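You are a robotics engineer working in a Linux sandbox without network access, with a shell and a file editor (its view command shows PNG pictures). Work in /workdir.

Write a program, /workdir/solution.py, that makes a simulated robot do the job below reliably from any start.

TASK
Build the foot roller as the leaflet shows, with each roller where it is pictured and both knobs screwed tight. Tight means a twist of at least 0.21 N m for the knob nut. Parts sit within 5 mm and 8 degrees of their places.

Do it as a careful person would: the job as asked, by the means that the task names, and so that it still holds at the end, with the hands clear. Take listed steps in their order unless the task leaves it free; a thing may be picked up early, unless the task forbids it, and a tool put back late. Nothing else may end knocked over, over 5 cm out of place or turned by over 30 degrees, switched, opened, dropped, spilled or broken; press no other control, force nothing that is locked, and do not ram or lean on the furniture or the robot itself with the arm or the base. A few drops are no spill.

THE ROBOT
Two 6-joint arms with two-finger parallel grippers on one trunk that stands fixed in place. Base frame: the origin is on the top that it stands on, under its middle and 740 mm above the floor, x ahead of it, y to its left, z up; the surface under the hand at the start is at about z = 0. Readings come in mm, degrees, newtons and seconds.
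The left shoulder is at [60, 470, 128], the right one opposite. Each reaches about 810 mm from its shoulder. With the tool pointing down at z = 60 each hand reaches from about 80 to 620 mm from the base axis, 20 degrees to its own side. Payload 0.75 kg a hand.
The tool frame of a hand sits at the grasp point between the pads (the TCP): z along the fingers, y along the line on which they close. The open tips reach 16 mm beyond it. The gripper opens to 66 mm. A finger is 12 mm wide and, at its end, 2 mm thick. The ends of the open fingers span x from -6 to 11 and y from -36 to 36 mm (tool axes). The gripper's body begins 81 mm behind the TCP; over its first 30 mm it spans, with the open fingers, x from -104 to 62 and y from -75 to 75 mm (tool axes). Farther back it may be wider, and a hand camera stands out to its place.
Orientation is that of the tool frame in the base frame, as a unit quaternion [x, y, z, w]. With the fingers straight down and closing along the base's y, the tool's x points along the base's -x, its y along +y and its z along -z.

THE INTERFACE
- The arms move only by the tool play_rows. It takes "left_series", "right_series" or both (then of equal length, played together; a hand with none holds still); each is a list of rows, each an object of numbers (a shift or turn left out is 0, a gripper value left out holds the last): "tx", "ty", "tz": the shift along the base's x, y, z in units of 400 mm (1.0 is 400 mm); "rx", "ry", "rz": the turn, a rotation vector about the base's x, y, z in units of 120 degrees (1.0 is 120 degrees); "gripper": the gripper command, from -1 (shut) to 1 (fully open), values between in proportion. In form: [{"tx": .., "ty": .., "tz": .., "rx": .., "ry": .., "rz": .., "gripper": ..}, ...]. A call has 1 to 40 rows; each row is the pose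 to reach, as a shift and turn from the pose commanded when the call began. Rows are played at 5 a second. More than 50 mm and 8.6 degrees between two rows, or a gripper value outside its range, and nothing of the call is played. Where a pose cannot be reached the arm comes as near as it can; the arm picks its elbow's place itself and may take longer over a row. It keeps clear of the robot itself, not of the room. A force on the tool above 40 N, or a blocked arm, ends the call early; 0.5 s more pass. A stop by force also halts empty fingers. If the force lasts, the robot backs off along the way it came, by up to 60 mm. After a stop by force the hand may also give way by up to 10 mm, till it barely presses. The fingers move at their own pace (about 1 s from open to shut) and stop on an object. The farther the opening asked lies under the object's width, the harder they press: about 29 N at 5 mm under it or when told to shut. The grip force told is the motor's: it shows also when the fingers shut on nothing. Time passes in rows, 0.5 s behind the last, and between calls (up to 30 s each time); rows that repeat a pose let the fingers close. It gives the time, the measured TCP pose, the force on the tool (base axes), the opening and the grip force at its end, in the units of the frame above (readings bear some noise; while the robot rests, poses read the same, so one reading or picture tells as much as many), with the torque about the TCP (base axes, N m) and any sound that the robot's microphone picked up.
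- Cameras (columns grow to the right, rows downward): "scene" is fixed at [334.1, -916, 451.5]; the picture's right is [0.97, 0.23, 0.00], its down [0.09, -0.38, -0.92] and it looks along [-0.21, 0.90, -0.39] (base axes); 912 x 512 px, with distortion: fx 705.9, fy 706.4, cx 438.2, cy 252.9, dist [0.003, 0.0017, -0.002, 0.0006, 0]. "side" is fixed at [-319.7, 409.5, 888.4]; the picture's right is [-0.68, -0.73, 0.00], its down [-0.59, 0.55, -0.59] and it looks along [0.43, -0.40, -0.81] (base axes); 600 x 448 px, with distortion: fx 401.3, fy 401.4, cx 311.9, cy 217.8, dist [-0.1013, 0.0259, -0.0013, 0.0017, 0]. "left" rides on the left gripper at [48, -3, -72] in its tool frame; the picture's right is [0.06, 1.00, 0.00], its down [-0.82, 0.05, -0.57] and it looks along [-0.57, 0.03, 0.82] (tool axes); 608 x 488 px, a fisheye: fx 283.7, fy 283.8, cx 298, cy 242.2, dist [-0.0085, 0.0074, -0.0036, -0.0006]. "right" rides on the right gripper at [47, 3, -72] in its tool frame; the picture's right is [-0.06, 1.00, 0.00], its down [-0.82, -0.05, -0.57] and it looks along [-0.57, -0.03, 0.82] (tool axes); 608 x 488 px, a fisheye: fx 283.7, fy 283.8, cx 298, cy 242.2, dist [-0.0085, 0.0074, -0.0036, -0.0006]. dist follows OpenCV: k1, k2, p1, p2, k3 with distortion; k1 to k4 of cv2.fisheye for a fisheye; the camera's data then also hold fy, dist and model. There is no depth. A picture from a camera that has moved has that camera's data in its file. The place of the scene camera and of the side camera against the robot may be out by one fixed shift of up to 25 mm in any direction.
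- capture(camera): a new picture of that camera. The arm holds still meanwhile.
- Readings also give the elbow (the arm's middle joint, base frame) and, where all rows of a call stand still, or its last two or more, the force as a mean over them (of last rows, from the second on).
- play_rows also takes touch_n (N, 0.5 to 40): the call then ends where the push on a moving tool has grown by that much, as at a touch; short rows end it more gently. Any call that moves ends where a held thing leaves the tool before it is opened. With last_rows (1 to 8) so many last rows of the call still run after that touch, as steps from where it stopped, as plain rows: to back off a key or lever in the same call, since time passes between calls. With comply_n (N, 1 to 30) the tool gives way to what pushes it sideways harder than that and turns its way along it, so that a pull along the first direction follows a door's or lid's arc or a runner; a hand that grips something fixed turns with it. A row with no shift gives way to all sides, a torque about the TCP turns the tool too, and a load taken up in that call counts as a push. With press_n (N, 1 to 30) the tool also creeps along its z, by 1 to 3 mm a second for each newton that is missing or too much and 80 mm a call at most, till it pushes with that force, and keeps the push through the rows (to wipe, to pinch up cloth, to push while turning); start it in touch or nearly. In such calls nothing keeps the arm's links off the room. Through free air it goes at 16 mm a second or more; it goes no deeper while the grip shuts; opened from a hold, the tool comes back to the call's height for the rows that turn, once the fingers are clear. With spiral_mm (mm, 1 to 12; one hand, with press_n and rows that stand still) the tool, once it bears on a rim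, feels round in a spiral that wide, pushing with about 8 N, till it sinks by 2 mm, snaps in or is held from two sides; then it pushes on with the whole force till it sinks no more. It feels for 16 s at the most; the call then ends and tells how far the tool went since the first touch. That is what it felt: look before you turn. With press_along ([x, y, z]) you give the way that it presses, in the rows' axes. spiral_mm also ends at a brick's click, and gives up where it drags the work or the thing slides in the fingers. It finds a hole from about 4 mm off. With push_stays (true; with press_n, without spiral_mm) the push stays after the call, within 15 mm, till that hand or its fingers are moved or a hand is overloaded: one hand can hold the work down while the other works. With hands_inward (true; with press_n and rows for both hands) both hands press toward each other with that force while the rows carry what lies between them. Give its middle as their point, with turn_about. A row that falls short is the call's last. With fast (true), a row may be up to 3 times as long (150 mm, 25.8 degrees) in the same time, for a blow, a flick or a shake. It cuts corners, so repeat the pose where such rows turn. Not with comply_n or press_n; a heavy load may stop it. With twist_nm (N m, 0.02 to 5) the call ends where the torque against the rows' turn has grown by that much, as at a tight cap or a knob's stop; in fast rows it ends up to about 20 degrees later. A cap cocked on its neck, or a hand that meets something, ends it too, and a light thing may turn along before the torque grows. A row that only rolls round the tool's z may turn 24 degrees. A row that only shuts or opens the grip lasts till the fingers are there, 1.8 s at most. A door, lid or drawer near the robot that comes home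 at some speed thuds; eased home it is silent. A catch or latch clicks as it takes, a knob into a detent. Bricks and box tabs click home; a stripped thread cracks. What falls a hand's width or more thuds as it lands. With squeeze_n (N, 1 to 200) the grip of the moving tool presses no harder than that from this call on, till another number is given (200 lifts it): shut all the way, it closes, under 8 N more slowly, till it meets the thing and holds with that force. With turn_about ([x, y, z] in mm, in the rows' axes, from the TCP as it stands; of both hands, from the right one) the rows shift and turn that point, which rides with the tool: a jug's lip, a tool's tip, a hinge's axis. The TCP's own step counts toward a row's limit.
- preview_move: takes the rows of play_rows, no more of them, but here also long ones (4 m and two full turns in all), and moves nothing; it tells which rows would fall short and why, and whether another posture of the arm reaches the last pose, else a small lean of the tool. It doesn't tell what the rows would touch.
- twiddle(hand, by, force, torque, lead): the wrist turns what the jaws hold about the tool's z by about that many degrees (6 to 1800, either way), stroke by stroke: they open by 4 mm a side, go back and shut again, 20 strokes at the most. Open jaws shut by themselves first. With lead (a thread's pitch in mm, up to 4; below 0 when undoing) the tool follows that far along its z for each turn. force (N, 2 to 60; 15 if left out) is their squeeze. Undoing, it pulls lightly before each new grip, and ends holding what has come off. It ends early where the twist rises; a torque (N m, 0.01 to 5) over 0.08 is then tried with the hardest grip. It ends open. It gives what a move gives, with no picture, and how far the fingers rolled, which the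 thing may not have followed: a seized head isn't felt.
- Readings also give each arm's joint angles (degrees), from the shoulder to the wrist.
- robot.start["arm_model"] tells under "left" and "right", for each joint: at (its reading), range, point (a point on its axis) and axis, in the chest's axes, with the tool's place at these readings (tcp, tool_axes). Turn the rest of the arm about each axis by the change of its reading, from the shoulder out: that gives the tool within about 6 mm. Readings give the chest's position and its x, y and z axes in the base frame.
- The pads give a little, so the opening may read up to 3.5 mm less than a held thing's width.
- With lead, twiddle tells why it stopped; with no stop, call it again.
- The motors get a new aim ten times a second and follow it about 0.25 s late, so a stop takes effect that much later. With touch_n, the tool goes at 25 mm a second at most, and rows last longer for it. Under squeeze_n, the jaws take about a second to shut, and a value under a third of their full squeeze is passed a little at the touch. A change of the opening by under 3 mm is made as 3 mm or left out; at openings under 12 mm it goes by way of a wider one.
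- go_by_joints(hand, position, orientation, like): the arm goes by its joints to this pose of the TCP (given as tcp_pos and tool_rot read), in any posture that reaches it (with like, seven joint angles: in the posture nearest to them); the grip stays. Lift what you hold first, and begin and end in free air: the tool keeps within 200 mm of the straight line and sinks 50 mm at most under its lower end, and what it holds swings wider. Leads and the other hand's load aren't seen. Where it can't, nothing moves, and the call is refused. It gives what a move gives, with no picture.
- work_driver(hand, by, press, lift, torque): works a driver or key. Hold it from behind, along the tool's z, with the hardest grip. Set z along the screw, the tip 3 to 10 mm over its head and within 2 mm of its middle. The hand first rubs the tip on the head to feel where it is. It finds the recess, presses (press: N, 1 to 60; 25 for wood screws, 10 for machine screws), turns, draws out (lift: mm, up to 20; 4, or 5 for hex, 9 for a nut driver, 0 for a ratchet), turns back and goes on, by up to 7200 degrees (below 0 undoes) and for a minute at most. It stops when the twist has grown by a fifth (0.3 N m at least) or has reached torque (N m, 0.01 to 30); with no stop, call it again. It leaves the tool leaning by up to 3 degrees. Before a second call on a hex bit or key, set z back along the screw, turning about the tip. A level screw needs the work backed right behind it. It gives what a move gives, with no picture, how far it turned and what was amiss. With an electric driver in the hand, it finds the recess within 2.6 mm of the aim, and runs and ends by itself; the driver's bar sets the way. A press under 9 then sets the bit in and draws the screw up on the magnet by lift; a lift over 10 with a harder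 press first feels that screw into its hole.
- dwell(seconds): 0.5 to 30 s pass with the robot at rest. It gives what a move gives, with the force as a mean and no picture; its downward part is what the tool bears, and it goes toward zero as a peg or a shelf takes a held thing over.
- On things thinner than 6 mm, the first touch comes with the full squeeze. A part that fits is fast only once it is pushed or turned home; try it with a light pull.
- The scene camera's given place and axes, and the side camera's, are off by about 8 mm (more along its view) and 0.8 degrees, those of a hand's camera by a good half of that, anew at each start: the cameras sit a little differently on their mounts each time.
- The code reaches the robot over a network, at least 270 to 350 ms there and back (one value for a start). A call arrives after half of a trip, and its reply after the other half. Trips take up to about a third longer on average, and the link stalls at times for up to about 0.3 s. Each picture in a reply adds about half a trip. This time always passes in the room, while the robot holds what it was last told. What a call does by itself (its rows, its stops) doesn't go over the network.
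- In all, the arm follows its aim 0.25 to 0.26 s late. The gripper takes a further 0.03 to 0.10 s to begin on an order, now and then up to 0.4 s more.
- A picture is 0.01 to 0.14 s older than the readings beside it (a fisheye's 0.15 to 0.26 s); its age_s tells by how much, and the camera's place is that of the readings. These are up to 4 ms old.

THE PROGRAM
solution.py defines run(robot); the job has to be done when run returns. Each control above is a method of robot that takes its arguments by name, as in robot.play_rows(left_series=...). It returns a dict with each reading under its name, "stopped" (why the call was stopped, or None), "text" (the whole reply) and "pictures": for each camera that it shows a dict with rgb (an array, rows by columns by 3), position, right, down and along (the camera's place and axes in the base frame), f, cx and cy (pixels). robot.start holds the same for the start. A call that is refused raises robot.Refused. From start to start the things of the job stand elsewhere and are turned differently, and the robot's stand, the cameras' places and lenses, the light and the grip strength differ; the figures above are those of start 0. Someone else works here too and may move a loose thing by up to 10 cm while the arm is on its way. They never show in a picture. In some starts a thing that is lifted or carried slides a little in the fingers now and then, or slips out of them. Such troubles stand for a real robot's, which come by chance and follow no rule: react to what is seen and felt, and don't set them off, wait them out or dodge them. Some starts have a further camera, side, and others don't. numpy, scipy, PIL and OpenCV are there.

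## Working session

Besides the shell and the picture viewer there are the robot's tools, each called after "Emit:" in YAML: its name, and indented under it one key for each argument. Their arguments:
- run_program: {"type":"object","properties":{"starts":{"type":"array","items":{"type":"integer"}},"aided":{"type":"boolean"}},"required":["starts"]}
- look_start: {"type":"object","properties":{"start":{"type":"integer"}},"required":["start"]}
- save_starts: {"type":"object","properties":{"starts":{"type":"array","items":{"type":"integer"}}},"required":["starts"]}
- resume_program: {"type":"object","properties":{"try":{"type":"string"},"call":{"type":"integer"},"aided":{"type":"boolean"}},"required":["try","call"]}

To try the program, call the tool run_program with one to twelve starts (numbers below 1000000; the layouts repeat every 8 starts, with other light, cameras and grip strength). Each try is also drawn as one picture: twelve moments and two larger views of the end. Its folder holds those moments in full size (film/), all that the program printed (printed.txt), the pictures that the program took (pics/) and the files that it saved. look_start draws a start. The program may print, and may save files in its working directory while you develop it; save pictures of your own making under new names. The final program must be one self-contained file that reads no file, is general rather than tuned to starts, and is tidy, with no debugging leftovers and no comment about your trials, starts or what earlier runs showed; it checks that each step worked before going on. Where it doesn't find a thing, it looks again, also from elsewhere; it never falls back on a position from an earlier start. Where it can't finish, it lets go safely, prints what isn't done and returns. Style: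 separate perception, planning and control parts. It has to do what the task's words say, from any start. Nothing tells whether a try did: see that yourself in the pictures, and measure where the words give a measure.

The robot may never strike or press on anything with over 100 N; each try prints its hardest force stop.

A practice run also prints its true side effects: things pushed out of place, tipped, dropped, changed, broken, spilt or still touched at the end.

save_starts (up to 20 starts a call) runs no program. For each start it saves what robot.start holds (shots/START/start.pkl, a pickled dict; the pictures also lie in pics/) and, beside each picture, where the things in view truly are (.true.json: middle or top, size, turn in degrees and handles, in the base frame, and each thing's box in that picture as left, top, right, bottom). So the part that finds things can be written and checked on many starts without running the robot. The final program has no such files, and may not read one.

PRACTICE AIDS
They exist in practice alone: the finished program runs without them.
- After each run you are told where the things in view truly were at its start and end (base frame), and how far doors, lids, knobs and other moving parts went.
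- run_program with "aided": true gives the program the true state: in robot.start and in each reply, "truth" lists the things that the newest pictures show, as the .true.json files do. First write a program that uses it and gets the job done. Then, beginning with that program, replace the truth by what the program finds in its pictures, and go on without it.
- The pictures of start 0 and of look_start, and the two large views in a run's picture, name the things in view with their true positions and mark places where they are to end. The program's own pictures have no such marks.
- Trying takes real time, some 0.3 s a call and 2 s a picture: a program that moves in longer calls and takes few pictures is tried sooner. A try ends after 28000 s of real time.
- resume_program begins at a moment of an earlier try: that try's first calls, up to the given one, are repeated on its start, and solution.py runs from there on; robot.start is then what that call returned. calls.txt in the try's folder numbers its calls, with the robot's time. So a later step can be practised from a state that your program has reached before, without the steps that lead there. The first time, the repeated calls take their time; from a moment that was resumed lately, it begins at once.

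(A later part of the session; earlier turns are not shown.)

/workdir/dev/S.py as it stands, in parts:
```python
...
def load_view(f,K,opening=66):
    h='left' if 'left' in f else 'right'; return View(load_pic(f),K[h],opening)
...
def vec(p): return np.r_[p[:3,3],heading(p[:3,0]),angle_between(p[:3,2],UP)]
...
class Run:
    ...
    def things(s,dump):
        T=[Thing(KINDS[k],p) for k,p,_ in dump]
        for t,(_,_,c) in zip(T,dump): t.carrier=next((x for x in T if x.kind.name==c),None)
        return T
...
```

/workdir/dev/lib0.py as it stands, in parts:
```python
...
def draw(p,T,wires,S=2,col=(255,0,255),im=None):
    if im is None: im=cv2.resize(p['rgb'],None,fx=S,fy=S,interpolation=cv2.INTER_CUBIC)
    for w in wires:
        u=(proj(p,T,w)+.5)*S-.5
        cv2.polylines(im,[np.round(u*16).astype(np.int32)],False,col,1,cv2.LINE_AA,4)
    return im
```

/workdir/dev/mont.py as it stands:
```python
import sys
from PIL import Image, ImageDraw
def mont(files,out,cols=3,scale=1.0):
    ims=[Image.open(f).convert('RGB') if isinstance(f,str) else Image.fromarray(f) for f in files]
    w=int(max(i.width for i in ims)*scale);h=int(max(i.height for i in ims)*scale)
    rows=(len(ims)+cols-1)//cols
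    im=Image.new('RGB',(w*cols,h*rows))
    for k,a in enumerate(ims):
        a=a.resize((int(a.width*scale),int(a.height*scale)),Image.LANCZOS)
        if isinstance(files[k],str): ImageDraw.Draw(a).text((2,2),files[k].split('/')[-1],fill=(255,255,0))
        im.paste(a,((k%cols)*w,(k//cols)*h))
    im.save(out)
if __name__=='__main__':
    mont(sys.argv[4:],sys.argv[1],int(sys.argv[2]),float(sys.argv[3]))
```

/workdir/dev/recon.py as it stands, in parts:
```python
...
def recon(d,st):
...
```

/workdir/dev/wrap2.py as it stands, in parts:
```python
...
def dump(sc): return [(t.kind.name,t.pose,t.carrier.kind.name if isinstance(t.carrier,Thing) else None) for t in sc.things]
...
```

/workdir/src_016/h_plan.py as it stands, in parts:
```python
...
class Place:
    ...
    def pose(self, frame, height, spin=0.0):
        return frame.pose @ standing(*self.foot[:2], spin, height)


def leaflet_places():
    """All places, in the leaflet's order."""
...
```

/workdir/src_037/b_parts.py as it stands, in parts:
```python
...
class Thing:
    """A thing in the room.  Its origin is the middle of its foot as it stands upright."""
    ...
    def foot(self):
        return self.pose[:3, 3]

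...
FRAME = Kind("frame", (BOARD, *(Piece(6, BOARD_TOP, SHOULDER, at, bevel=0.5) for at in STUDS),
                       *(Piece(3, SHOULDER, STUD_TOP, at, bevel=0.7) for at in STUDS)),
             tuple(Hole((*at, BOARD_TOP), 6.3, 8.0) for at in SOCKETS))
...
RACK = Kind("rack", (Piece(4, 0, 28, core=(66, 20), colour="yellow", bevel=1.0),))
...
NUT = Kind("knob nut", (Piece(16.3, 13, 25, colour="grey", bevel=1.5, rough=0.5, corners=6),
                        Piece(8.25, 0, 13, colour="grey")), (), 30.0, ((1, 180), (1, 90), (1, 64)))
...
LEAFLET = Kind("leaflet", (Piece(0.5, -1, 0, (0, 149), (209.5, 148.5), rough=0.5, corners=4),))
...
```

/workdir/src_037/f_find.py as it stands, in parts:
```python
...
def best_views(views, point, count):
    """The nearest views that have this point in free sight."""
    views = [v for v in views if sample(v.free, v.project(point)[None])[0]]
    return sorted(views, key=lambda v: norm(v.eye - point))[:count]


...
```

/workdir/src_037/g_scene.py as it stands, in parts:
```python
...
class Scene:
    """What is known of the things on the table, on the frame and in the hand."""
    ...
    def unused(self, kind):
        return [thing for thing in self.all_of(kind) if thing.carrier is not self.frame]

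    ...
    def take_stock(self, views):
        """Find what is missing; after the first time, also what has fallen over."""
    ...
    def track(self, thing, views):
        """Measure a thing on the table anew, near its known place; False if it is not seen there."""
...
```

View /tmp/a.png

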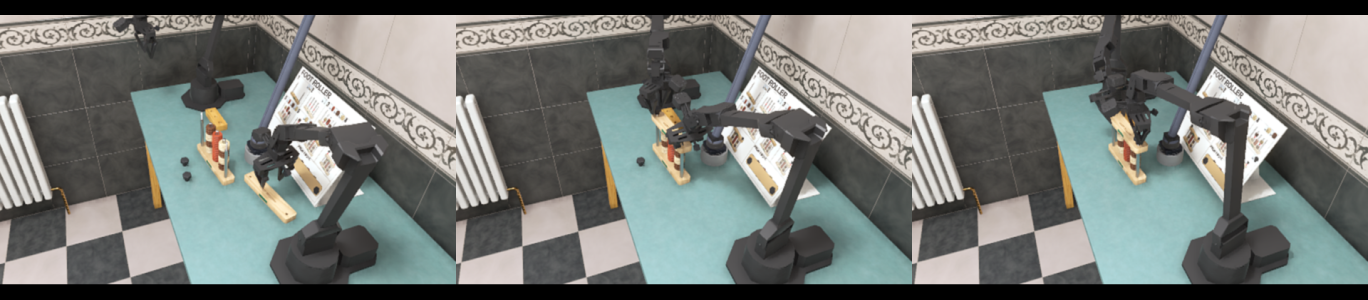

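Emit:
run_program:
  starts: [41200,41201,41202,41203,41204,41205,41206,41207,906314,906316,906317,906319]

```text
start 41200: the program ran to its end; ended at 1657 s after 808 calls; force stops 0; side effects: none; picture: runs/037_start41200/film.png
truly, at the start (base frame, mm): roller frame middle [173.0, -23.0, 82.0], turned -96.0 degrees; axle middle [246.0, 236.0, 73.0], turned -93.0 degrees; axle middle [243.0, 190.0, 73.0], turned -93.0 degrees; axle middle [241.0, 144.0, 73.0], turned -93.0 degrees; ribbed roller middle [10.0, 141.0, 14.0], turned -88.0 degrees; knobbed roller middle [-3.0, -111.0, 14.0], turned -110.0 degrees; knobbed roller middle [82.0, -229.0, 14.0], turned -119.0 degrees; ribbed roller middle [102.0, 240.0, 14.0], turned -54.0 degrees; ribbed roller middle [170.0, 184.0, 14.0], turned -79.0 degrees; knobbed roller middle [92.0, -164.0, 14.0], turned -81.0 degrees; knobbed roller middle [166.0, -262.0, 14.0], turned -77.0 degrees; ribbed roller middle [164.0, 285.0, 14.0], turned -89.0 degrees; long roller middle [43.0, 339.0, 27.0], turned -101.0 degrees; long roller middle [114.0, -348.0, 27.0], turned -71.0 degrees; top cheek middle [232.0, -293.0, 10.0], turned -92.0 degrees; knob nut middle [85.0, 124.0, 13.0], turned -99.0 degrees
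truly, at the end (base frame, mm): roller frame middle [172.0, -21.0, 82.0], turned -95.0 degrees; axle middle [186.0, 30.0, 73.0], turned -110.0 degrees; axle middle [181.0, -22.0, 73.0], turned -92.0 degrees; axle middle [177.0, -74.0, 73.0], turned -92.0 degrees; ribbed roller middle [177.0, -74.0, 115.0], turned -63.0 degrees; knobbed roller middle [186.0, 29.0, 115.0], turned -128.0 degrees; knobbed roller middle [177.0, -73.0, 34.0], turned -110.0 degrees; ribbed roller middle [186.0, 29.0, 88.0], turned -74.0 degrees; ribbed roller middle [177.0, -74.0, 61.0], turned -81.0 degrees; knobbed roller middle [186.0, 29.0, 61.0], turned -110.0 degrees; knobbed roller middle [177.0, -74.0, 88.0], turned -37.0 degrees; ribbed roller middle [186.0, 30.0, 34.0], turned -125.0 degrees; long roller middle [181.0, -23.0, 101.0], turned 47.0 degrees; long roller middle [181.0, -22.0, 47.0], turned 134.0 degrees; top cheek middle [173.0, -22.0, 141.0], turned -95.0 degrees; knob nut middle [174.0, 76.0, 164.0], turned -95.0 degrees
The foot roller is built and both knobs are tight.

start 41201: the program ran to its end; ended at 1668 s after 794 calls; force stops 0; side effects: none; picture: runs/037_start41201/film.png
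truly, at the start (base frame, mm): roller frame middle [189.0, 16.0, 82.0], turned -87.0 degrees; axle middle [237.0, 339.0, 73.0], turned -98.0 degrees; axle middle [231.0, 294.0, 73.0], turned -98.0 degrees; axle middle [225.0, 248.0, 73.0], turned -98.0 degrees; ribbed roller middle [78.0, 128.0, 14.0], turned -73.0 degrees; knobbed roller middle [-2.0, -149.0, 14.0], turned -118.0 degrees; knobbed roller middle [35.0, -233.0, 14.0], turned -58.0 degrees; ribbed roller middle [-8.0, 230.0, 14.0], turned -88.0 degrees; ribbed roller middle [262.0, 82.0, 14.0], turned -77.0 degrees; knobbed roller middle [94.0, -118.0, 14.0], turned -103.0 degrees; knobbed roller middle [145.0, -241.0, 14.0], turned -78.0 degrees; ribbed roller middle [75.0, 195.0, 14.0], turned -129.0 degrees; long roller middle [140.0, 319.0, 27.0], turned -57.0 degrees; long roller middle [169.0, -348.0, 27.0], turned -63.0 degrees; top cheek middle [273.0, -295.0, 10.0], turned -109.0 degrees; knob nut middle [113.0, -35.0, 13.0], turned -118.0 degrees
truly, at the end (base frame, mm): roller frame middle [189.0, 13.0, 82.0], turned -88.0 degrees; axle middle [198.0, 13.0, 73.0], turned -134.0 degrees; axle middle [196.0, 65.0, 73.0], turned -118.0 degrees; axle middle [200.0, -39.0, 73.0], turned -84.0 degrees; ribbed roller middle [197.0, 65.0, 88.0], turned -58.0 degrees; knobbed roller middle [196.0, 65.0, 115.0], turned -145.0 degrees; knobbed roller middle [199.0, -39.0, 88.0], turned -58.0 degrees; ribbed roller middle [200.0, -39.0, 61.0], turned -86.0 degrees; ribbed roller middle [199.0, -39.0, 115.0], turned -27.0 degrees; knobbed roller middle [196.0, 65.0, 61.0], turned -84.0 degrees; knobbed roller middle [199.0, -39.0, 34.0], turned -53.0 degrees; ribbed roller middle [196.0, 65.0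, 34.0], turned -136.0 degrees; long roller middle [198.0, 13.0, 47.0], turned -75.0 degrees; long roller middle [198.0, 13.0, 101.0], turned -45.0 degrees; top cheek middle [189.0, 14.0, 141.0], turned -88.0 degrees; knob nut middle [186.0, -84.0, 163.0], turned -166.0 degrees
right axle: the knob nut is not where it was
The foot roller is built and both knobs are tight.

start 41202: the program ran to its end; ended at 1597 s after 780 calls; force stops 0; side effects: none; picture: runs/037_start41202/film.png
truly, at the start (base frame, mm): roller frame middle [165.0, -18.0, 82.0], turned 97.0 degrees; axle middle [71.0, -320.0, 73.0], turned 92.0 degrees; axle middle [70.0, -274.0, 73.0], turned 92.0 degrees; axle middle [69.0, -228.0, 73.0], turned 92.0 degrees; ribbed roller middle [256.0, -167.0, 14.0], turned 70.0 degrees; knobbed roller middle [289.0, 87.0, 14.0], turned 93.0 degrees; knobbed roller middle [223.0, 136.0, 14.0], turned 97.0 degrees; ribbed roller middle [270.0, -236.0, 14.0], turned 69.0 degrees; ribbed roller middle [3.0, -165.0, 14.0], turned 82.0 degrees; knobbed roller middle [145.0, 189.0, 14.0], turned 95.0 degrees; knobbed roller middle [171.0, 262.0, 14.0], turned 99.0 degrees; ribbed roller middle [181.0, -266.0, 14.0], turned 110.0 degrees; long roller middle [150.0, -343.0, 27.0], turned 81.0 degrees; long roller middle [176.0, 360.0, 27.0], turned 108.0 degrees; top cheek middle [52.0, 199.0, 10.0], turned 102.0 degrees; knob nut middle [243.0, -98.0, 13.0], turned 113.0 degrees
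truly, at the end (base frame, mm): roller frame middle [169.0, -17.0, 82.0], turned 96.0 degrees; axle middle [154.0, 34.0, 73.0], turned 96.0 degrees; axle middle [160.0, -18.0, 73.0], turned 81.0 degrees; axle middle [166.0, -70.0, 73.0], turned -5.0 degrees; ribbed roller middle [166.0, -70.0, 88.0], turned 104.0 degrees; knobbed roller middle [155.0, 34.0, 34.0], turned 65.0 degrees; knobbed roller middle [155.0, 34.0, 88.0], turned 88.0 degrees; ribbed roller middle [155.0, 34.0, 115.0], turned 107.0 degrees; ribbed roller middle [166.0, -70.0, 34.0], turned 80.0 degrees; knobbed roller middle [166.0, -70.0, 61.0], turned 101.0 degrees; knobbed roller middle [166.0, -69.0, 115.0], turned 70.0 degrees; ribbed roller middle [155.0, 34.0, 61.0], turned 140.0 degrees; long roller middle [160.0, -17.0, 47.0], turned 142.0 degrees; long roller middle [160.0, -18.0, 101.0], turned 83.0 degrees; top cheek middle [169.0, -17.0, 141.0], turned 96.0 degrees; knob nut middle [164.0, 80.0, 163.0], turned 43.0 degrees
The foot roller is built and both knobs are tight.

start 41203: the program ran to its end; ended at 1888 s after 795 calls; force stops 0; side effects: none; picture: runs/037_start41203/film.png
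truly, at the start (base frame, mm): roller frame middle [158.0, 7.0, 82.0], turned -111.0 degrees; axle middle [365.0, 258.0, 73.0], turned -120.0 degrees; axle middle [342.0, 218.0, 73.0], turned -120.0 degrees; axle middle [319.0, 178.0, 73.0], turned -120.0 degrees; ribbed roller middle [58.0, 176.0, 14.0], turned -101.0 degrees; knobbed roller middle [26.0, -177.0, 14.0], turned -77.0 degrees; knobbed roller middle [104.0, -277.0, 14.0], turned -89.0 degrees; ribbed roller middle [84.0, 286.0, 14.0], turned -92.0 degrees; ribbed roller middle [232.0, 171.0, 14.0], turned -84.0 degrees; knobbed roller middle [93.0, -185.0, 14.0], turned -115.0 degrees; knobbed roller middle [166.0, -213.0, 14.0], turned -90.0 degrees; ribbed roller middle [146.0, 269.0, 14.0], turned -122.0 degrees; long roller middle [221.0, 367.0, 27.0], turned -57.0 degrees; long roller middle [71.0, -347.0, 27.0], turned -86.0 degrees; top cheek middle [263.0, -290.0, 10.0], turned -97.0 degrees; knob nut middle [52.0, 96.0, 13.0], turned -72.0 degrees
truly, at the end (base frame, mm): roller frame middle [160.0, 8.0, 82.0], turned -112.0 degrees; axle middle [149.0, -43.0, 73.0], turned -142.0 degrees; axle middle [168.0, 5.0, 73.0], turned -143.0 degrees; axle middle [187.0, 54.0, 73.0], turned -155.0 degrees; ribbed roller middle [187.0, 53.0, 88.0], turned -121.0 degrees; knobbed roller middle [187.0, 54.0, 115.0], turned -98.0 degrees; knobbed roller middle [148.0, -43.0, 34.0], turned -80.0 degrees; ribbed roller middle [149.0, -43.0, 115.0], turned 142.0 degrees; ribbed roller middle [149.0, -43.0, 61.0], turned -125.0 degrees; knobbed roller middle [188.0, 54.0, 61.0], turned -107.0 degrees; knobbed roller middle [148.0, -43.0, 88.0], turned -83.0 degrees; ribbed roller middle [187.0,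 53.0, 34.0], turned 175.0 degrees; long roller middle [167.0, 6.0, 47.0], turned -129.0 degrees; long roller middle [168.0, 6.0, 101.0], turned 166.0 degrees; top cheek middle [160.0, 8.0, 141.0], turned -112.0 degrees; knob nut middle [190.0, 101.0, 164.0], turned -39.0 degrees
right axle: the axle slipped out of the fingers
right knob nut: no knob nut can be fetched
right knob nut: no knob nut can be fetched
right knob nut: no knob nut can be fetched
right knob nut: no knob nut can be fetched
right knob nut: no knob nut can be fetched
right knob nut: no knob nut can be fetched
right knob nut: no knob nut can be fetched
right knob nut: no knob nut can be fetched
Not done: right knob nut

start 41204: the program ran to its end; ended at 1842 s after 877 calls; force stops 0; side effects: none; picture: runs/037_start41204/film.png
truly, at the start (base frame, mm): roller frame middle [188.0, 21.0, 82.0], turned -86.0 degrees; axle middle [363.0, 259.0, 73.0], turned -126.0 degrees; axle middle [337.0, 222.0, 73.0], turned -126.0 degrees; axle middle [310.0, 184.0, 73.0], turned -126.0 degrees; ribbed roller middle [26.0, 184.0, 14.0], turned -68.0 degrees; knobbed roller middle [87.0, -109.0, 14.0], turned -105.0 degrees; knobbed roller middle [63.0, -186.0, 14.0], turned -123.0 degrees; ribbed roller middle [30.0, 258.0, 14.0], turned -78.0 degrees; ribbed roller middle [295.0, 55.0, 14.0], turned -59.0 degrees; knobbed roller middle [151.0, -177.0, 14.0], turned -102.0 degrees; knobbed roller middle [157.0, -253.0, 14.0], turned -69.0 degrees; ribbed roller middle [214.0, 207.0, 14.0], turned -103.0 degrees; long roller middle [157.0, 360.0, 27.0], turned -119.0 degrees; long roller middle [149.0, -368.0, 27.0], turned -104.0 degrees; top cheek middle [231.0, -260.0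, 10.0], turned -94.0 degrees; knob nut middle [73.0, 116.0, 13.0], turned -59.0 degrees
truly, at the end (base frame, mm): roller frame middle [187.0, 19.0, 82.0], turned -87.0 degrees; axle middle [199.0, -33.0, 73.0], turned -131.0 degrees; axle middle [196.0, 19.0, 73.0], turned -136.0 degrees; axle middle [193.0, 71.0, 73.0], turned -134.0 degrees; ribbed roller middle [193.0, 71.0, 88.0], turned -61.0 degrees; knobbed roller middle [193.0, 71.0, 61.0], turned -88.0 degrees; knobbed roller middle [193.0, 71.0, 115.0], turned -131.0 degrees; ribbed roller middle [198.0, -33.0, 115.0], turned 60.0 degrees; ribbed roller middle [193.0, 71.0, 34.0], turned -103.0 degrees; knobbed roller middle [199.0, -33.0, 34.0], turned -89.0 degrees; knobbed roller middle [199.0, -33.0, 88.0], turned -28.0 degrees; ribbed roller middle [199.0, -33.0, 61.0], turned -143.0 degrees; long roller middle [196.0, 19.0, 47.0], turned 120.0 degrees; long roller middle [195.0, 19.0, 101.0], turned 154.0 degrees; top cheek middle [187.0, 19.0, 141.0], turned -87.0 degrees; knob nut middle [175.0, 115.0, 164.0], turned -96.0 degrees
long roller of step 3: the long roller slipped out of the fingers
ribbed roller of step 6: the ribbed roller slipped out of the fingers
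The foot roller is built and both knobs are tight.

start 41205: the program ran to its end; ended at 1817 s after 840 calls; force stops 0; side effects: none; picture: runs/037_start41205/film.png
truly, at the start (base frame, mm): roller frame middle [170.0, -9.0, 82.0], turned 100.0 degrees; axle middle [-20.0, -223.0, 73.0], turned 78.0 degrees; axle middle [-11.0, -178.0, 73.0], turned 78.0 degrees; axle middle [-1.0, -133.0, 73.0], turned 78.0 degrees; ribbed roller middle [252.0, -128.0, 14.0], turned 68.0 degrees; knobbed roller middle [235.0, 187.0, 14.0], turned 77.0 degrees; knobbed roller middle [331.0, 193.0, 14.0], turned 122.0 degrees; ribbed roller middle [204.0, -226.0, 14.0], turned 104.0 degrees; ribbed roller middle [69.0, -107.0, 14.0], turned 71.0 degrees; knobbed roller middle [152.0, 159.0, 14.0], turned 90.0 degrees; knobbed roller middle [139.0, 232.0, 14.0], turned 114.0 degrees; ribbed roller middle [81.0, -271.0, 14.0], turned 94.0 degrees; long roller middle [261.0, -329.0, 27.0], turned 60.0 degrees; long roller middle [236.0, 313.0, 27.0], turned 62.0 degrees; top cheek middle [-2.0, 230.0, 10.0], turned 75.0 degrees; knob nut middle [282.0, -62.0, 13.0], turned 129.0 degrees
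truly, at the end (base frame, mm): roller frame middle [169.0, -7.0, 82.0], turned 100.0 degrees; axle middle [152.0, 43.0, 73.0], turned 54.0 degrees; axle middle [161.0, -9.0, 73.0], turned 52.0 degrees; axle middle [169.0, -60.0, 73.0], turned -35.0 degrees; ribbed roller middle [152.0, 43.0, 115.0], turned 49.0 degrees; knobbed roller middle [170.0, -60.0, 115.0], turned 56.0 degrees; knobbed roller middle [152.0, 43.0, 88.0], turned 87.0 degrees; ribbed roller middle [152.0, 43.0, 61.0], turned 128.0 degrees; ribbed roller middle [169.0, -60.0, 88.0], turned 111.0 degrees; knobbed roller middle [170.0, -60.0, 61.0], turned 110.0 degrees; knobbed roller middle [152.0, 43.0, 34.0], turned 123.0 degrees; ribbed roller middle [169.0, -60.0, 34.0], turned 85.0 degrees; long roller middle [161.0, -8.0, 47.0], turned 144.0 degrees; long roller middle [161.0, -8.0, 101.0], turned 27.0 degrees; top cheek middle [169.0, -7.0, 141.0], turned 100.0 degrees; knob nut middle [192.0, -102.0, 164.0], turned 159.0 degrees
top cheek: the top cheek is not where it was
The foot roller is built and both knobs are tight.

start 41206: the program ran to its end; ended at 1697 s after 812 calls; force stops 0; side effects: none; picture: runs/037_start41206/film.png
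truly, at the start (base frame, mm): roller frame middle [183.0, 72.0, 82.0], turned -91.0 degrees; axle middle [267.0, 389.0, 73.0], turned -91.0 degrees; axle middle [266.0, 343.0, 73.0], turned -91.0 degrees; axle middle [266.0, 297.0, 73.0], turned -91.0 degrees; ribbed roller middle [-22.0, 168.0, 14.0], turned -113.0 degrees; knobbed roller middle [100.0, 23.0, 14.0], turned -58.0 degrees; knobbed roller middle [91.0, -107.0, 14.0], turned -122.0 degrees; ribbed roller middle [76.0, 345.0, 14.0], turned -110.0 degrees; ribbed roller middle [163.0, 231.0, 14.0], turned -107.0 degrees; knobbed roller middle [175.0, -93.0, 14.0], turned -83.0 degrees; knobbed roller middle [166.0, -174.0, 14.0], turned -103.0 degrees; ribbed roller middle [185.0, 296.0, 14.0], turned -68.0 degrees; long roller middle [234.0, 458.0, 27.0], turned -113.0 degrees; long roller middle [58.0, -243.0, 27.0], turned -70.0 degrees; top cheek middle [262.0, -185.0, 10.0], turned -86.0 degrees; knob nut middle [58.0, 155.0, 13.0], turned -108.0 degrees
truly, at the end (base frame, mm): roller frame middle [184.0, 74.0, 82.0], turned -91.0 degrees; axle middle [193.0, 74.0, 73.0], turned -133.0 degrees; axle middle [193.0, 126.0, 73.0], turned -120.0 degrees; axle middle [192.0, 22.0, 73.0], turned -87.0 degrees; ribbed roller middle [192.0, 126.0, 88.0], turned -98.0 degrees; knobbed roller middle [192.0, 22.0, 34.0], turned 34.0 degrees; knobbed roller middle [193.0, 126.0, 61.0], turned -106.0 degrees; ribbed roller middle [192.0, 23.0, 115.0], turned 26.0 degrees; ribbed roller middle [193.0, 126.0, 34.0], turned 176.0 degrees; knobbed roller middle [193.0, 22.0, 88.0], turned -76.0 degrees; knobbed roller middle [192.0, 126.0, 115.0], turned -118.0 degrees; ribbed roller middle [192.0, 22.0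, 61.0], turned -79.0 degrees; long roller middle [192.0, 75.0, 47.0], turned 167.0 degrees; long roller middle [193.0, 73.0, 101.0], turned -80.0 degrees; top cheek middle [184.0, 75.0, 141.0], turned -91.0 degrees; knob nut middle [178.0, 171.0, 164.0], turned -86.0 degrees
right knob nut: the right knob nut has shifted in the fingers
The foot roller is built and both knobs are tight.

start 41207: the program ran to its end; ended at 1704 s after 796 calls; force stops 0; side effects: none; picture: runs/037_start41207/film.png
truly, at the start (base frame, mm): roller frame middle [194.0, 5.0, 82.0], turned -92.0 degrees; axle middle [286.0, 194.0, 73.0], turned -89.0 degrees; axle middle [287.0, 148.0, 73.0], turned -89.0 degrees; axle middle [288.0, 102.0, 73.0], turned -89.0 degrees; ribbed roller middle [34.0, 199.0, 14.0], turned -93.0 degrees; knobbed roller middle [50.0, -114.0, 14.0], turned -53.0 degrees; knobbed roller middle [51.0, -253.0, 14.0], turned -112.0 degrees; ribbed roller middle [64.0, 278.0, 14.0], turned -74.0 degrees; ribbed roller middle [112.0, 155.0, 14.0], turned -79.0 degrees; knobbed roller middle [289.0, -62.0, 14.0], turned -72.0 degrees; knobbed roller middle [158.0, -214.0, 14.0], turned -70.0 degrees; ribbed roller middle [177.0, 229.0, 14.0], turned -107.0 degrees; long roller middle [250.0, 354.0, 27.0], turned -93.0 degrees; long roller middle [70.0, -322.0, 27.0], turned -64.0 degrees; top cheek middle [248.0, -280.0, 10.0], turned -94.0 degrees; knob nut middle [27.0, 93.0, 13.0], turned -84.0 degrees
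truly, at the end (base frame, mm): roller frame middle [195.0, 7.0, 82.0], turned -94.0 degrees; axle middle [208.0, 58.0, 73.0], turned -109.0 degrees; axle middle [204.0, 6.0, 73.0], turned -95.0 degrees; axle middle [199.0, -45.0, 73.0], turned -94.0 degrees; ribbed roller middle [199.0, -46.0, 61.0], turned -77.0 degrees; knobbed roller middle [207.0, 58.0, 61.0], turned -49.0 degrees; knobbed roller middle [207.0, 58.0, 115.0], turned -162.0 degrees; ribbed roller middle [200.0, -46.0, 115.0], turned 177.0 degrees; ribbed roller middle [208.0, 58.0, 88.0], turned -97.0 degrees; knobbed roller middle [199.0, -45.0, 34.0], turned -77.0 degrees; knobbed roller middle [199.0, -46.0, 88.0], turned -61.0 degrees; ribbed roller middle [208.0, 58.0, 34.0], turned -144.0 degrees; long roller middle [203.0, 6.0, 47.0], turned -140.0 degrees; long roller middle [204.0, 6.0, 101.0], turned 130.0 degrees; top cheek middle [194.0, 8.0, 141.0], turned -94.0 degrees; knob nut middle [196.0, 104.0, 164.0], turned -89.0 degrees
long roller of step 5: the long roller slipped out of the fingers
The foot roller is built and both knobs are tight.

start 906314: the program ran to its end; ended at 1695 s after 796 calls; force stops 0; side effects: none; picture: runs/037_start906314/film.png
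truly, at the start (base frame, mm): roller frame middle [165.0, -18.0, 82.0], turned 97.0 degrees; axle middle [71.0, -320.0, 73.0], turned 92.0 degrees; axle middle [70.0, -274.0, 73.0], turned 92.0 degrees; axle middle [69.0, -228.0, 73.0], turned 92.0 degrees; ribbed roller middle [256.0, -167.0, 14.0], turned 70.0 degrees; knobbed roller middle [289.0, 87.0, 14.0], turned 93.0 degrees; knobbed roller middle [223.0, 136.0, 14.0], turned 97.0 degrees; ribbed roller middle [270.0, -236.0, 14.0], turned 69.0 degrees; ribbed roller middle [3.0, -165.0, 14.0], turned 82.0 degrees; knobbed roller middle [145.0, 189.0, 14.0], turned 95.0 degrees; knobbed roller middle [171.0, 262.0, 14.0], turned 99.0 degrees; ribbed roller middle [181.0, -266.0, 14.0], turned 110.0 degrees; long roller middle [150.0, -343.0, 27.0], turned 81.0 degrees; long roller middle [176.0, 360.0, 27.0], turned 108.0 degrees; top cheek middle [52.0, 199.0, 10.0], turned 102.0 degrees; knob nut middle [243.0, -98.0, 13.0], turned 113.0 degrees
truly, at the end (base frame, mm): roller frame middle [168.0, -19.0, 82.0], turned 97.0 degrees; axle middle [153.0, 32.0, 73.0], turned 95.0 degrees; axle middle [159.0, -20.0, 73.0], turned 80.0 degrees; axle middle [165.0, -72.0, 73.0], turned -8.0 degrees; ribbed roller middle [153.0, 32.0, 115.0], turned 91.0 degrees; knobbed roller middle [165.0, -72.0, 61.0], turned 83.0 degrees; knobbed roller middle [153.0, 32.0, 88.0], turned 72.0 degrees; ribbed roller middle [154.0, 32.0, 61.0], turned 108.0 degrees; ribbed roller middle [165.0, -72.0, 34.0], turned 80.0 degrees; knobbed roller middle [153.0, 32.0, 34.0], turned 89.0 degrees; knobbed roller middle [165.0, -72.0, 115.0], turned 71.0 degrees; ribbed roller middle [165.0, -71.0, 88.0], turned 147.0 degrees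; long roller middle [159.0, -20.0, 47.0], turned 113.0 degrees; long roller middle [158.0, -20.0, 101.0], turned 82.0 degrees; top cheek middle [168.0, -19.0, 141.0], turned 97.0 degrees; knob nut middle [163.0, 78.0, 163.0], turned 46.0 degrees
right knob nut: the knob nut is not where it was
The foot roller is built and both knobs are tight.

start 906316: the program ran to its end; ended at 1651 s after 791 calls; force stops 0; side effects: none; picture: runs/037_start906316/film.png
truly, at the start (base frame, mm): roller frame middle [188.0, 21.0, 82.0], turned -86.0 degrees; axle middle [363.0, 259.0, 73.0], turned -126.0 degrees; axle middle [337.0, 222.0, 73.0], turned -126.0 degrees; axle middle [310.0, 184.0, 73.0], turned -126.0 degrees; ribbed roller middle [26.0, 184.0, 14.0], turned -68.0 degrees; knobbed roller middle [87.0, -109.0, 14.0], turned -105.0 degrees; knobbed roller middle [63.0, -186.0, 14.0], turned -123.0 degrees; ribbed roller middle [30.0, 258.0, 14.0], turned -78.0 degrees; ribbed roller middle [295.0, 55.0, 14.0], turned -59.0 degrees; knobbed roller middle [151.0, -177.0, 14.0], turned -102.0 degrees; knobbed roller middle [157.0, -253.0, 14.0], turned -69.0 degrees; ribbed roller middle [214.0, 207.0, 14.0], turned -103.0 degrees; long roller middle [157.0, 360.0, 27.0], turned -119.0 degrees; long roller middle [149.0, -368.0, 27.0], turned -104.0 degrees; top cheek middle [231.0, -260.0, 10.0], turned -94.0 degrees; knob nut middle [73.0, 116.0, 13.0], turned -59.0 degrees
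truly, at the end (base frame, mm): roller frame middle [189.0, 21.0, 82.0], turned -87.0 degrees; axle middle [200.0, -31.0, 73.0], turned -132.0 degrees; axle middle [198.0, 21.0, 73.0], turned -132.0 degrees; axle middle [195.0, 73.0, 73.0], turned -132.0 degrees; ribbed roller middle [200.0, -31.0, 115.0], turned -49.0 degrees; knobbed roller middle [195.0, 73.0, 61.0], turned -88.0 degrees; knobbed roller middle [195.0, 73.0, 115.0], turned -134.0 degrees; ribbed roller middle [195.0, 72.0, 88.0], turned -58.0 degrees; ribbed roller middle [195.0, 73.0, 34.0], turned -116.0 degrees; knobbed roller middle [200.0, -31.0, 34.0], turned -92.0 degrees; knobbed roller middle [200.0, -31.0, 88.0], turned -34.0 degrees; ribbed roller middle [199.0, -31.0, 61.0], turned -144.0 degrees; long roller middle [198.0, 21.0, 47.0], turned 3.0 degrees; long roller middle [197.0, 20.0, 101.0], turned 153.0 degrees; top cheek middle [189.0, 20.0, 141.0], turned -87.0 degrees; knob nut middle [178.0, 117.0, 163.0], turned -101.0 degrees
The foot roller is built and both knobs are tight.

start 906317: the program ran to its end; ended at 1514 s after 734 calls; force stops 0; side effects: none; picture: runs/037_start906317/film.png
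truly, at the start (base frame, mm): roller frame middle [170.0, -9.0, 82.0], turned 100.0 degrees; axle middle [-20.0, -223.0, 73.0], turned 78.0 degrees; axle middle [-11.0, -178.0, 73.0], turned 78.0 degrees; axle middle [-1.0, -133.0, 73.0], turned 78.0 degrees; ribbed roller middle [252.0, -128.0, 14.0], turned 68.0 degrees; knobbed roller middle [235.0, 187.0, 14.0], turned 76.0 degrees; knobbed roller middle [331.0, 193.0, 14.0], turned 122.0 degrees; ribbed roller middle [204.0, -226.0, 14.0], turned 104.0 degrees; ribbed roller middle [69.0, -107.0, 14.0], turned 71.0 degrees; knobbed roller middle [152.0, 159.0, 14.0], turned 90.0 degrees; knobbed roller middle [139.0, 232.0, 14.0], turned 114.0 degrees; ribbed roller middle [81.0, -271.0, 14.0], turned 94.0 degrees; long roller middle [261.0, -329.0, 27.0], turned 60.0 degrees; long roller middle [236.0, 313.0, 27.0], turned 62.0 degrees; top cheek middle [-2.0, 230.0, 10.0], turned 75.0 degrees; knob nut middle [282.0, -63.0, 13.0], turned 129.0 degrees
truly, at the end (base frame, mm): roller frame middle [172.0, -8.0, 82.0], turned 100.0 degrees; axle middle [155.0, 41.0, 73.0], turned 47.0 degrees; axle middle [164.0, -10.0, 73.0], turned 50.0 degrees; axle middle [172.0, -61.0, 73.0], turned -80.0 degrees; ribbed roller middle [155.0, 42.0, 115.0], turned 56.0 degrees; knobbed roller middle [155.0, 42.0, 88.0], turned 56.0 degrees; knobbed roller middle [173.0, -61.0, 115.0], turned 86.0 degrees; ribbed roller middle [156.0, 42.0, 61.0], turned 129.0 degrees; ribbed roller middle [173.0, -61.0, 34.0], turned 91.0 degrees; knobbed roller middle [173.0, -61.0, 61.0], turned 85.0 degrees; knobbed roller middle [156.0, 42.0, 34.0], turned 123.0 degrees; ribbed roller middle [173.0, -61.0, 88.0], turned 74.0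 degrees; long roller middle [163.0, -10.0, 47.0], turned 144.0 degrees; long roller middle [164.0, -10.0, 101.0], turned 27.0 degrees; top cheek middle [172.0, -9.0, 141.0], turned 100.0 degrees; knob nut middle [195.0, -103.0, 164.0], turned 159.0 degrees
The foot roller is built and both knobs are tight.

start 906319: the program ran to its end; ended at 1620 s after 754 calls; force stops 0; side effects: none; picture: runs/037_start906319/film.png
truly, at the start (base frame, mm): roller frame middle [194.0, 5.0, 82.0], turned -92.0 degrees; axle middle [286.0, 194.0, 73.0], turned -89.0 degrees; axle middle [287.0, 148.0, 73.0], turned -89.0 degrees; axle middle [288.0, 102.0, 73.0], turned -89.0 degrees; ribbed roller middle [34.0, 199.0, 14.0], turned -93.0 degrees; knobbed roller middle [49.0, -114.0, 14.0], turned -53.0 degrees; knobbed roller middle [51.0, -253.0, 14.0], turned -112.0 degrees; ribbed roller middle [64.0, 278.0, 14.0], turned -74.0 degrees; ribbed roller middle [112.0, 155.0, 14.0], turned -79.0 degrees; knobbed roller middle [289.0, -62.0, 14.0], turned -72.0 degrees; knobbed roller middle [158.0, -214.0, 14.0], turned -70.0 degrees; ribbed roller middle [177.0, 229.0, 14.0], turned -107.0 degrees; long roller middle [250.0, 354.0, 27.0], turned -93.0 degrees; long roller middle [70.0, -322.0, 27.0], turned -64.0 degrees; top cheek middle [248.0, -280.0, 10.0], turned -94.0 degrees; knob nut middle [27.0, 92.0, 13.0], turned -84.0 degrees
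truly, at the end (base frame, mm): roller frame middle [194.0, 6.0, 82.0], turned -93.0 degrees; axle middle [205.0, 58.0, 73.0], turned -105.0 degrees; axle middle [203.0, 6.0, 73.0], turned -94.0 degrees; axle middle [201.0, -46.0, 73.0], turned -90.0 degrees; ribbed roller middle [205.0, 58.0, 88.0], turned -94.0 degrees; knobbed roller middle [205.0, 58.0, 61.0], turned -46.0 degrees; knobbed roller middle [206.0, 58.0, 115.0], turned -160.0 degrees; ribbed roller middle [201.0, -46.0, 115.0], turned 177.0 degrees; ribbed roller middle [200.0, -47.0, 61.0], turned -77.0 degrees; knobbed roller middle [201.0, -46.0, 34.0], turned -72.0 degrees; knobbed roller middle [201.0, -47.0, 88.0], turned -58.0 degrees; ribbed roller middle [205.0, 58.0, 34.0], turned -142.0 degrees; long roller middle [203.0, 5.0, 47.0], turned -135.0 degrees; long roller middle [203.0, 5.0, 101.0], turned 130.0 degrees; top cheek middle [194.0, 6.0, 141.0], turned -92.0 degrees; knob nut middle [192.0, 104.0, 164.0], turned -101.0 degrees
The foot roller is built and both knobs are tight.
```

```bash
cd /workdir/dev; python3 - <<'E'
import glob,os,cv2
from mont import mont
film=sorted(glob.glob('/workdir/runs/037_start41203/film/*.png')); print([os.path.basename(f) for f in film])
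mont([cv2.resize(cv2.imread(f)[...,::-1],(684,384),interpolation=cv2.INTER_AREA) for f in (film[0],film[4],film[9],film[-1])],'/tmp/a.png',2)
E
tail -n +590 ../runs/037_start41203/calls.txt | awk '{printf "%s:%s%s ", $1,$2,($4=="capture"?"c":"")}' | cut -c1-2600
```

```text
['00_0s.png', '01_51s.png', '02_104s.png', '03_170s.png', '04_278s.png', '05_436s.png', '06_677s.png', '07_836s.png', '08_1038s.png', '09_1278s.png', '10_1573s.png', '11_1888s.png']
590:1264.2 591:1265.4 592:1267.0 593:1269.7 594:1271.3 595:1271.7c 596:1277.7 597:1278.0c 598:1286.8 599:1287.1c 600:1290.1 601:1290.5c 602:1293.7 603:1294.0c 604:1299.6 605:1300.0c 606:1302.6 607:1302.9c 608:1307.9 609:1309.5 610:1316.0 611:1316.3c 612:1328.7 613:1329.1c 614:1336.5 615:1336.8c 616:1341.8 617:1342.2c 618:1348.6 619:1348.9c 620:1352.9 621:1358.4 622:1358.7c 623:1365.4 624:1365.8c 625:1371.4 626:1371.7c 627:1375.7 628:1376.0c 629:1380.7 630:1387.1 631:1387.4c 632:1392.5 633:1392.8c 634:1395.8 635:1396.1c 636:1399.7 637:1400.0c 638:1414.8 639:1415.1c 640:1419.8 641:1420.1c 642:1429.1 643:1430.3 644:1430.7c 645:1433.9 646:1434.2c 647:1437.6 648:1437.9c 649:1442.2 650:1442.5c 651:1447.5 652:1447.8c 653:1453.7 654:1454.0c 655:1459.4 656:1459.7c 657:1464.5 658:1464.8c 659:1468.5 660:1468.8c 661:1471.2 662:1471.5c 663:1475.6 664:1478.8 665:1479.1c 666:1483.8 667:1484.1c 668:1493.1 669:1494.3 670:1494.6c 671:1497.8 672:1498.2c 673:1501.6 674:1501.9c 675:1506.1 676:1506.5c 677:1511.5 678:1511.8c 679:1517.6 680:1517.9c 681:1523.5 682:1523.9c 683:1528.7 684:1529.0c 685:1532.7 686:1533.0c 687:1535.6 688:1535.9c 689:1555.0 690:1555.3c 691:1564.4 692:1567.0 693:1567.3c 694:1573.2 695:1573.5c 696:1576.5 697:1576.8c 698:1580.8 699:1586.3 700:1586.6c 701:1599.3 702:1599.6c 703:1605.2 704:1605.6c 705:1609.6 706:1609.9c 707:1614.6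 708:1621.0 709:1621.3c 710:1627.0 711:1627.3c 712:1637.8c 713:1641.5 714:1641.8c 715:1650.6 716:1650.9c 717:1657.3 718:1657.6c 719:1662.2 720:1662.5c 721:1671.6 722:1672.8 723:1673.1c 724:1676.3 725:1676.7c 726:1680.1 727:1680.4c 728:1684.8 729:1685.2c 730:1690.2 731:1690.5c 732:1696.3 733:1696.7c 734:1702.3 735:1702.6c 736:1707.5 737:1707.8c 738:1711.5 739:1711.8c 740:1714.4 741:1714.8c 742:1718.8 743:1722.0 744:1722.4c 745:1727.0 746:1727.3c 747:1736.5 748:1737.8 749:1738.1c 750:1741.3 751:1741.6c 752:1745.0 753:1745.3c 754:1749.6 755:1749.9c 756:1754.9 757:1755.2c 758:1761.0 759:1761.4c 760:1767.0 761:1767.3c 762:1772.1 763:1772.5c 764:1776.1 765:1776.4c 766:1779.0 767:1779.3c 768:1797.8 769:1798.1c 770:1807.2 771:1809.8 772:1810.1c 773:1816.0 774:1816.3c 775:1819.3 776:1819.6c 777:1823.6 778:1829.1 779:1829.4c 780:1837.7 781:1838.0c 782:1843.6 783:1843.9c 784:1849.2 785:1851.8 786:1852.1c 787:1859.8 788:1860.1c 789:1865.7 790:1866.0c 791:1870.0 792:1870.4c 793:1872.8 794:1873.2c 795:1887.8 
```

View /tmp/a.png

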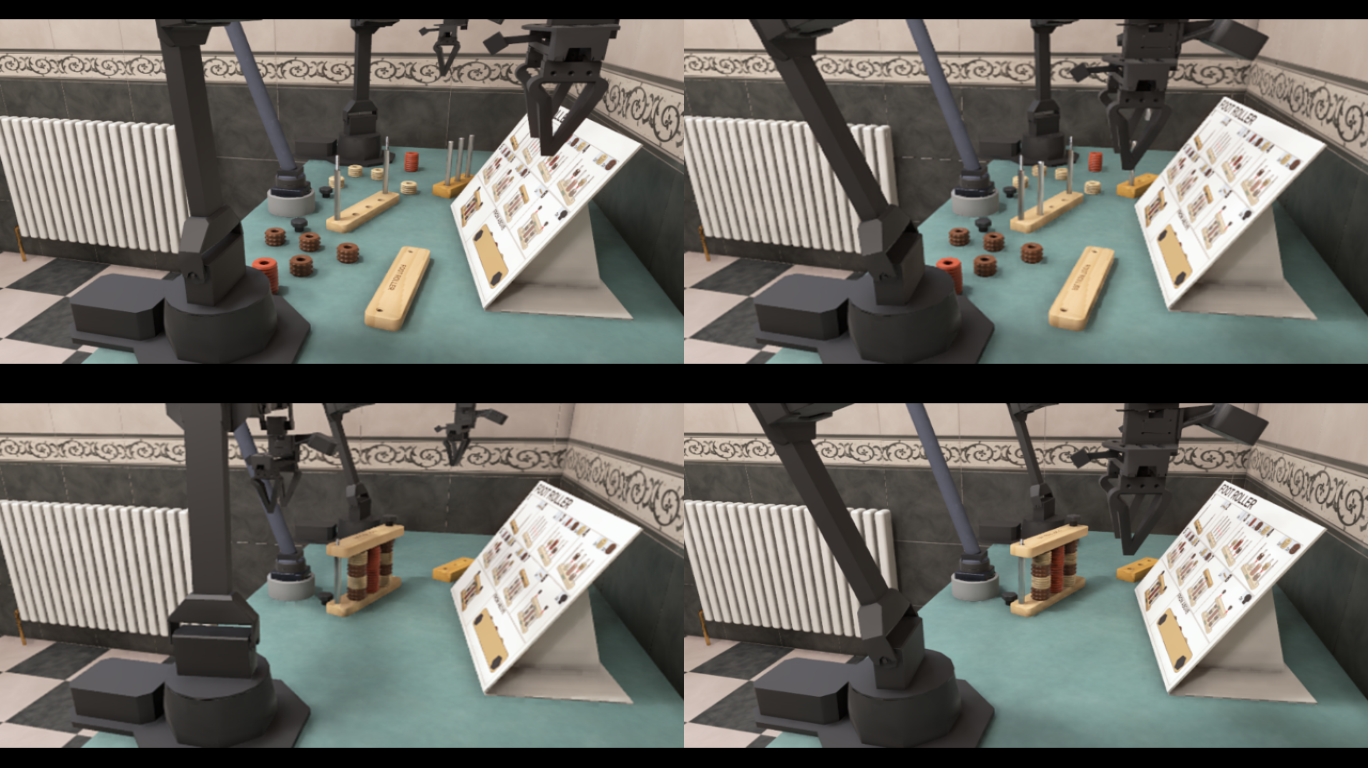

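Emit:
save_starts:
  starts: [41203]

```text
shots/41203: start.pkl, pics/000_scene.true.json, pics/000_right.true.json, pics/000_left.true.json, pics/000_side.true.json
```

```bash
cd /workdir/dev; cat > t41203.py <<'E'
from recon import *
K,V,F=recon('037_start41203',41203); sc=Scene(); sc.take_stock(V)
for t in sc.things:
    if t.kind in (NUT,FRAME,RACK,LEAFLET): print(t.kind.name,vec(t.pose))
ns=sorted(F); last=[n for n in ns if 720<=n<=775]; print(last)
W=[load_view(F[n],K) for n in last]
sc.things=[t for t in sc.things if t.kind in (FRAME,RACK,LEAFLET)]
fr=sc.frame
for p in leaflet_places()[:-1]:
    sc.things.append(Thing(p.kind,p.pose(fr,151 if p.kind is NUT else p.foot[2]),fr))
print(sc.track(fr,best_views(W,fr.middle,4)),vec(fr.pose)); sc.take_stock(W)
for t in sc.unused(NUT): print('nut',vec(t.pose))
pickle.dump(({h:(K[h].shoulder,K[h].mount,K[h].errors) for h in K},[(t.kind.name,t.pose,t.carrier.kind.name if t.carrier else None) for t in sc.things],sc.laid_out),open('/tmp/r41203.pkl','wb'))
n=sc.unused(NUT)[0]
ims=[draw(v,[n],sc.things,at=n.middle,rad=110) for v in best_views(W,n.middle,4)]
mont(ims,'/tmp/a.png',4)
E
python3 t41203.py; cat ../src/h_plan.py
```

```text
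solved True
leaflet [ 356.25 -116.28    6.1   -82.82   60.  ]
frame [ 160.37   10.14    1.45 -110.08    0.  ]
knob nut [ 54.07  97.79   0.38 -23.24   0.  ]
knob nut [  54.45 -109.6     0.19  -22.43    0.  ]
rack [342.91 221.52  -0.35  60.07   0.  ]
[720, 722, 724, 727, 729, 732, 735, 737, 739, 741, 743, 745, 747, 749, 751, 753, 756, 758, 761, 764, 766, 768, 770, 773, 775]
True [ 163.03   11.06    1.45 -111.37    0.  ]
nut [ 89.48 -42.83   0.35 -22.08   0.  ]
# ======================================================================================
# Planning: clearance and routes
# ======================================================================================

FULL_OPENING = 66.0
LONGEST_SPAN = 594.0
FOREARM_RADIUS = 48.0
ABOVE_ALL = STUD_TOP + 22

POLE_FOOT = Kind("pole", (Piece(54, 0, 48), Piece(40, 48, 105)))
POLE_TUBE = Kind("pole", (Piece(27, 0, 700),))
ARM_BASE = Kind("base", (Piece(105, -30, 6), Piece(68, 0, 86), Piece(10, 0, 68, (-130, 0), (55, 42))))
KEEP_OUT = Solids([Thing(Kind("zone", (Piece(119, -200, -42),)), np.eye(4))])  # the arm's own guard
GRIPPER = Kind("gripper", (Piece(4, -45, 16, core=(12, 34)), Piece(11, -102, -45, core=(15, 65)),
                           Piece(14, -137, -95, (-65, 0), (27, 10)), Piece(16, -98, -66, (51, 0)),
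                           Piece(40, -250, -102)))
TURRET = Solids([Thing(Kind("turret", (Piece(20, -45, 24, core=(2, 34)),)), np.eye(4))])
UPPER_LINK = Solids([Thing(Kind("link", (Piece(20, 0, 70, core=(0, 34)), Piece(18, 70, 300, core=(0, 6)))),
                           np.eye(4))])


class Trouble(Exception):
    """A step did not work as planned."""


def gripper_balls(opening):
    """Balls (x, y, z, radius) that fill the gripper, in tool axes."""
    rail = itertools.product((-15, 0, 15), np.linspace(-65, 65, 11), [-91], [11])
    bracket = itertools.product((-92, -74, -56, -38), (-10, 10), (-109, -123), [14])
    balls = [*rail, *bracket, (51, 0, -82, 16), *((0, 0, z, 40) for z in (-135, -165, -195, -215))]
    for z in (14.5, 10, 4, -3, -11, -20, -29, -38, -50, -62, -74):
        half, thick = (np.interp(-z, (-16, 40, 50), sizes) for sizes in ((6, 21, 24), (2, 19, 44)))
        radius = min(thick / 2, 10)
        for x in np.linspace(radius - half, half - radius, 3):
            for y in np.linspace(radius, thick - radius, 3 if thick > 20 else 1):
                balls += [(x, side * (opening / 2 + y), z, radius) for side in (-1, 1)]
    return np.array(balls, float)


def skin_balls(kind):
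    """Small balls over the surface of a thing, in its own axes."""
    balls = []
    for piece in kind.pieces:
        ring = piece.points[piece.corners:2 * piece.corners, :2]
        ring = np.r_[ring, ring[:1]]
        run = np.r_[0, np.cumsum(norm(np.diff(ring, axis=0), axis=1))]
        for stop in np.arange(0, run[-1], 9):
            for z in np.linspace(piece.low, piece.high, int((piece.high - piece.low) / 14) + 2):
                balls.append([*(np.interp(stop, run, c) for c in ring.T), z, 0.5])
    return np.array(balls)


class Room:
    """The room that one hand has among the things, with what it holds."""

    def __init__(self, kinematics, things, opening, load=None, grip=None):
        self.kinematics = kinematics
        self.balls = gripper_balls(opening)
        self.own = len(self.balls)
        if load is not None:
            skin = skin_balls(load)
            self.balls = np.r_[self.balls, np.c_[apply(grip, skin[:, :3]), skin[:, 3]]]
        x, y, _ = kinematics.shoulder
        things = [thing for thing in things if thing.carrier is not kinematics]
        self.solids = Solids([*things, Thing(ARM_BASE, shift(x, y, 0)), Thing(ARM_BASE, shift(x, -y, 0)),
                              Thing(POLE_FOOT, np.eye(4)), Thing(POLE_TUBE, shift(0, 0, 90) @ turn(1, -20))])

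    def span(self, q):
        return norm(self.kinematics.frames(q)[4][:3, 3] - self.kinematics.shoulder)

    def joints(self, pose):
        """Joint angles for a pose that is well within reach, else None."""
        q = self.kinematics.joints(pose, 2)
        if q is None or q[4] < 14 or np.any((q < JOINT_LOW + 3) | (q > JOINT_HIGH - 3)):
            return None
        return q if self.span(q) < LONGEST_SPAN else None

    def gap(self, q):
        """The least distance between the hand or the forearm and anything else."""
        if q is None:
            return -np.inf
        frames = self.kinematics.frames(q)
        points = apply(frames[6] @ inv(self.kinematics.true_mount), self.balls[:, :3])
        as_read = apply(self.kinematics.read_tool(q), self.balls[:self.own, :3]) - self.kinematics.shoulder
        distance = np.min([self.solids.distance(points), 3 * points[:, 2] - 2 * self.balls[:, 3],
                           TURRET.distance(apply(inv(frames[1]), points)),
                           UPPER_LINK.distance(apply(inv(frames[1] @ turn(1, q[1])), points))], axis=0)
        distance[:self.own] = np.minimum(distance[:self.own], KEEP_OUT.distance(as_read))
        forearm = np.linspace(frames[2][:3, 3], frames[4][:3, 3], 16)[:-1]
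        return min((distance - self.balls[:, 3]).min(), self.solids.distance(forearm).min() - FOREARM_RADIUS)

    def gap_at(self, pose):
        return self.gap(self.joints(pose))

    def highest(self, pose, rise):
        """The pose raised by so much, or by as much of it as the arm's reach and room allow."""
        least = min(self.gap_at(pose), 3.0)
        for height in np.r_[np.arange(10, rise, 10), rise]:
            if self.joints(raised(pose, height)) is None or self.gap_at(raised(pose, height)) < least - 1:
                return raised(pose, max(height - 10, 0))
        return raised(pose, rise)

    def lifted(self, q, rise):
        """A posture that much higher, with the fingers leaning outward as far as reach demands."""
        pose = raised(self.kinematics.tool(q), rise)
        for lean in (0, 12, 24, 36):
            high = self.joints(moved(pose, np.r_[0, 0, 0, -lean * turn(2, q[0])[:3, 1]]))
            if high is not None:
                return high
        return None

    def route(self, start, goal, margin=16.0):
        """Postures from start to goal, with room all along the straight ways between them."""
        weights = np.array([7.0, 7.0, 6.0, 3.5, 3.5, 1.5])
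        ends = [(q, min(self.gap(q), margin) - 1.5) for q in (start, goal)]

        def roomy(q):
            return self.gap(q) > min(margin, *(gap + 0.15 * norm((q - end) * weights) for end, gap in ends))

        def passable(a, b):
            return all(roomy(q) for q in np.linspace(a, b, int(norm((a - b) * weights) / 14) + 2))

        if passable(start, goal):
            return [start, goal]
        chance = np.random.default_rng(0)
        nodes = [self.lifted(q, rise) for q in np.linspace(start, goal, 4) for rise in (25, 60, 110, 170)]
        nodes += [self.lifted(q + chance.normal(size=6) * 70 / weights, chance.uniform(0, 150))
                  for q in np.linspace(start, goal, 40)]
        nodes = np.array([start, goal] + [q for q in nodes if q is not None and roomy(q)])
        costs = norm((nodes[:, None] - nodes) * weights, axis=2) + 40
        costs[0, 1] = np.inf
        for _ in range(150):
            before = dijkstra(costs, indices=0, return_predecessors=True)[1]
            if before[1] < 0:
                break
            way = [1]
            while way[0]:
                way.insert(0, before[way[0]])
            barred = next(((a, b) for a, b in zip(way, way[1:]) if not passable(nodes[a], nodes[b])), None)
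            if barred is None:
                return list(nodes[way])
            costs[barred] = np.inf
        raise Trouble("there is no free way for the hand")
```

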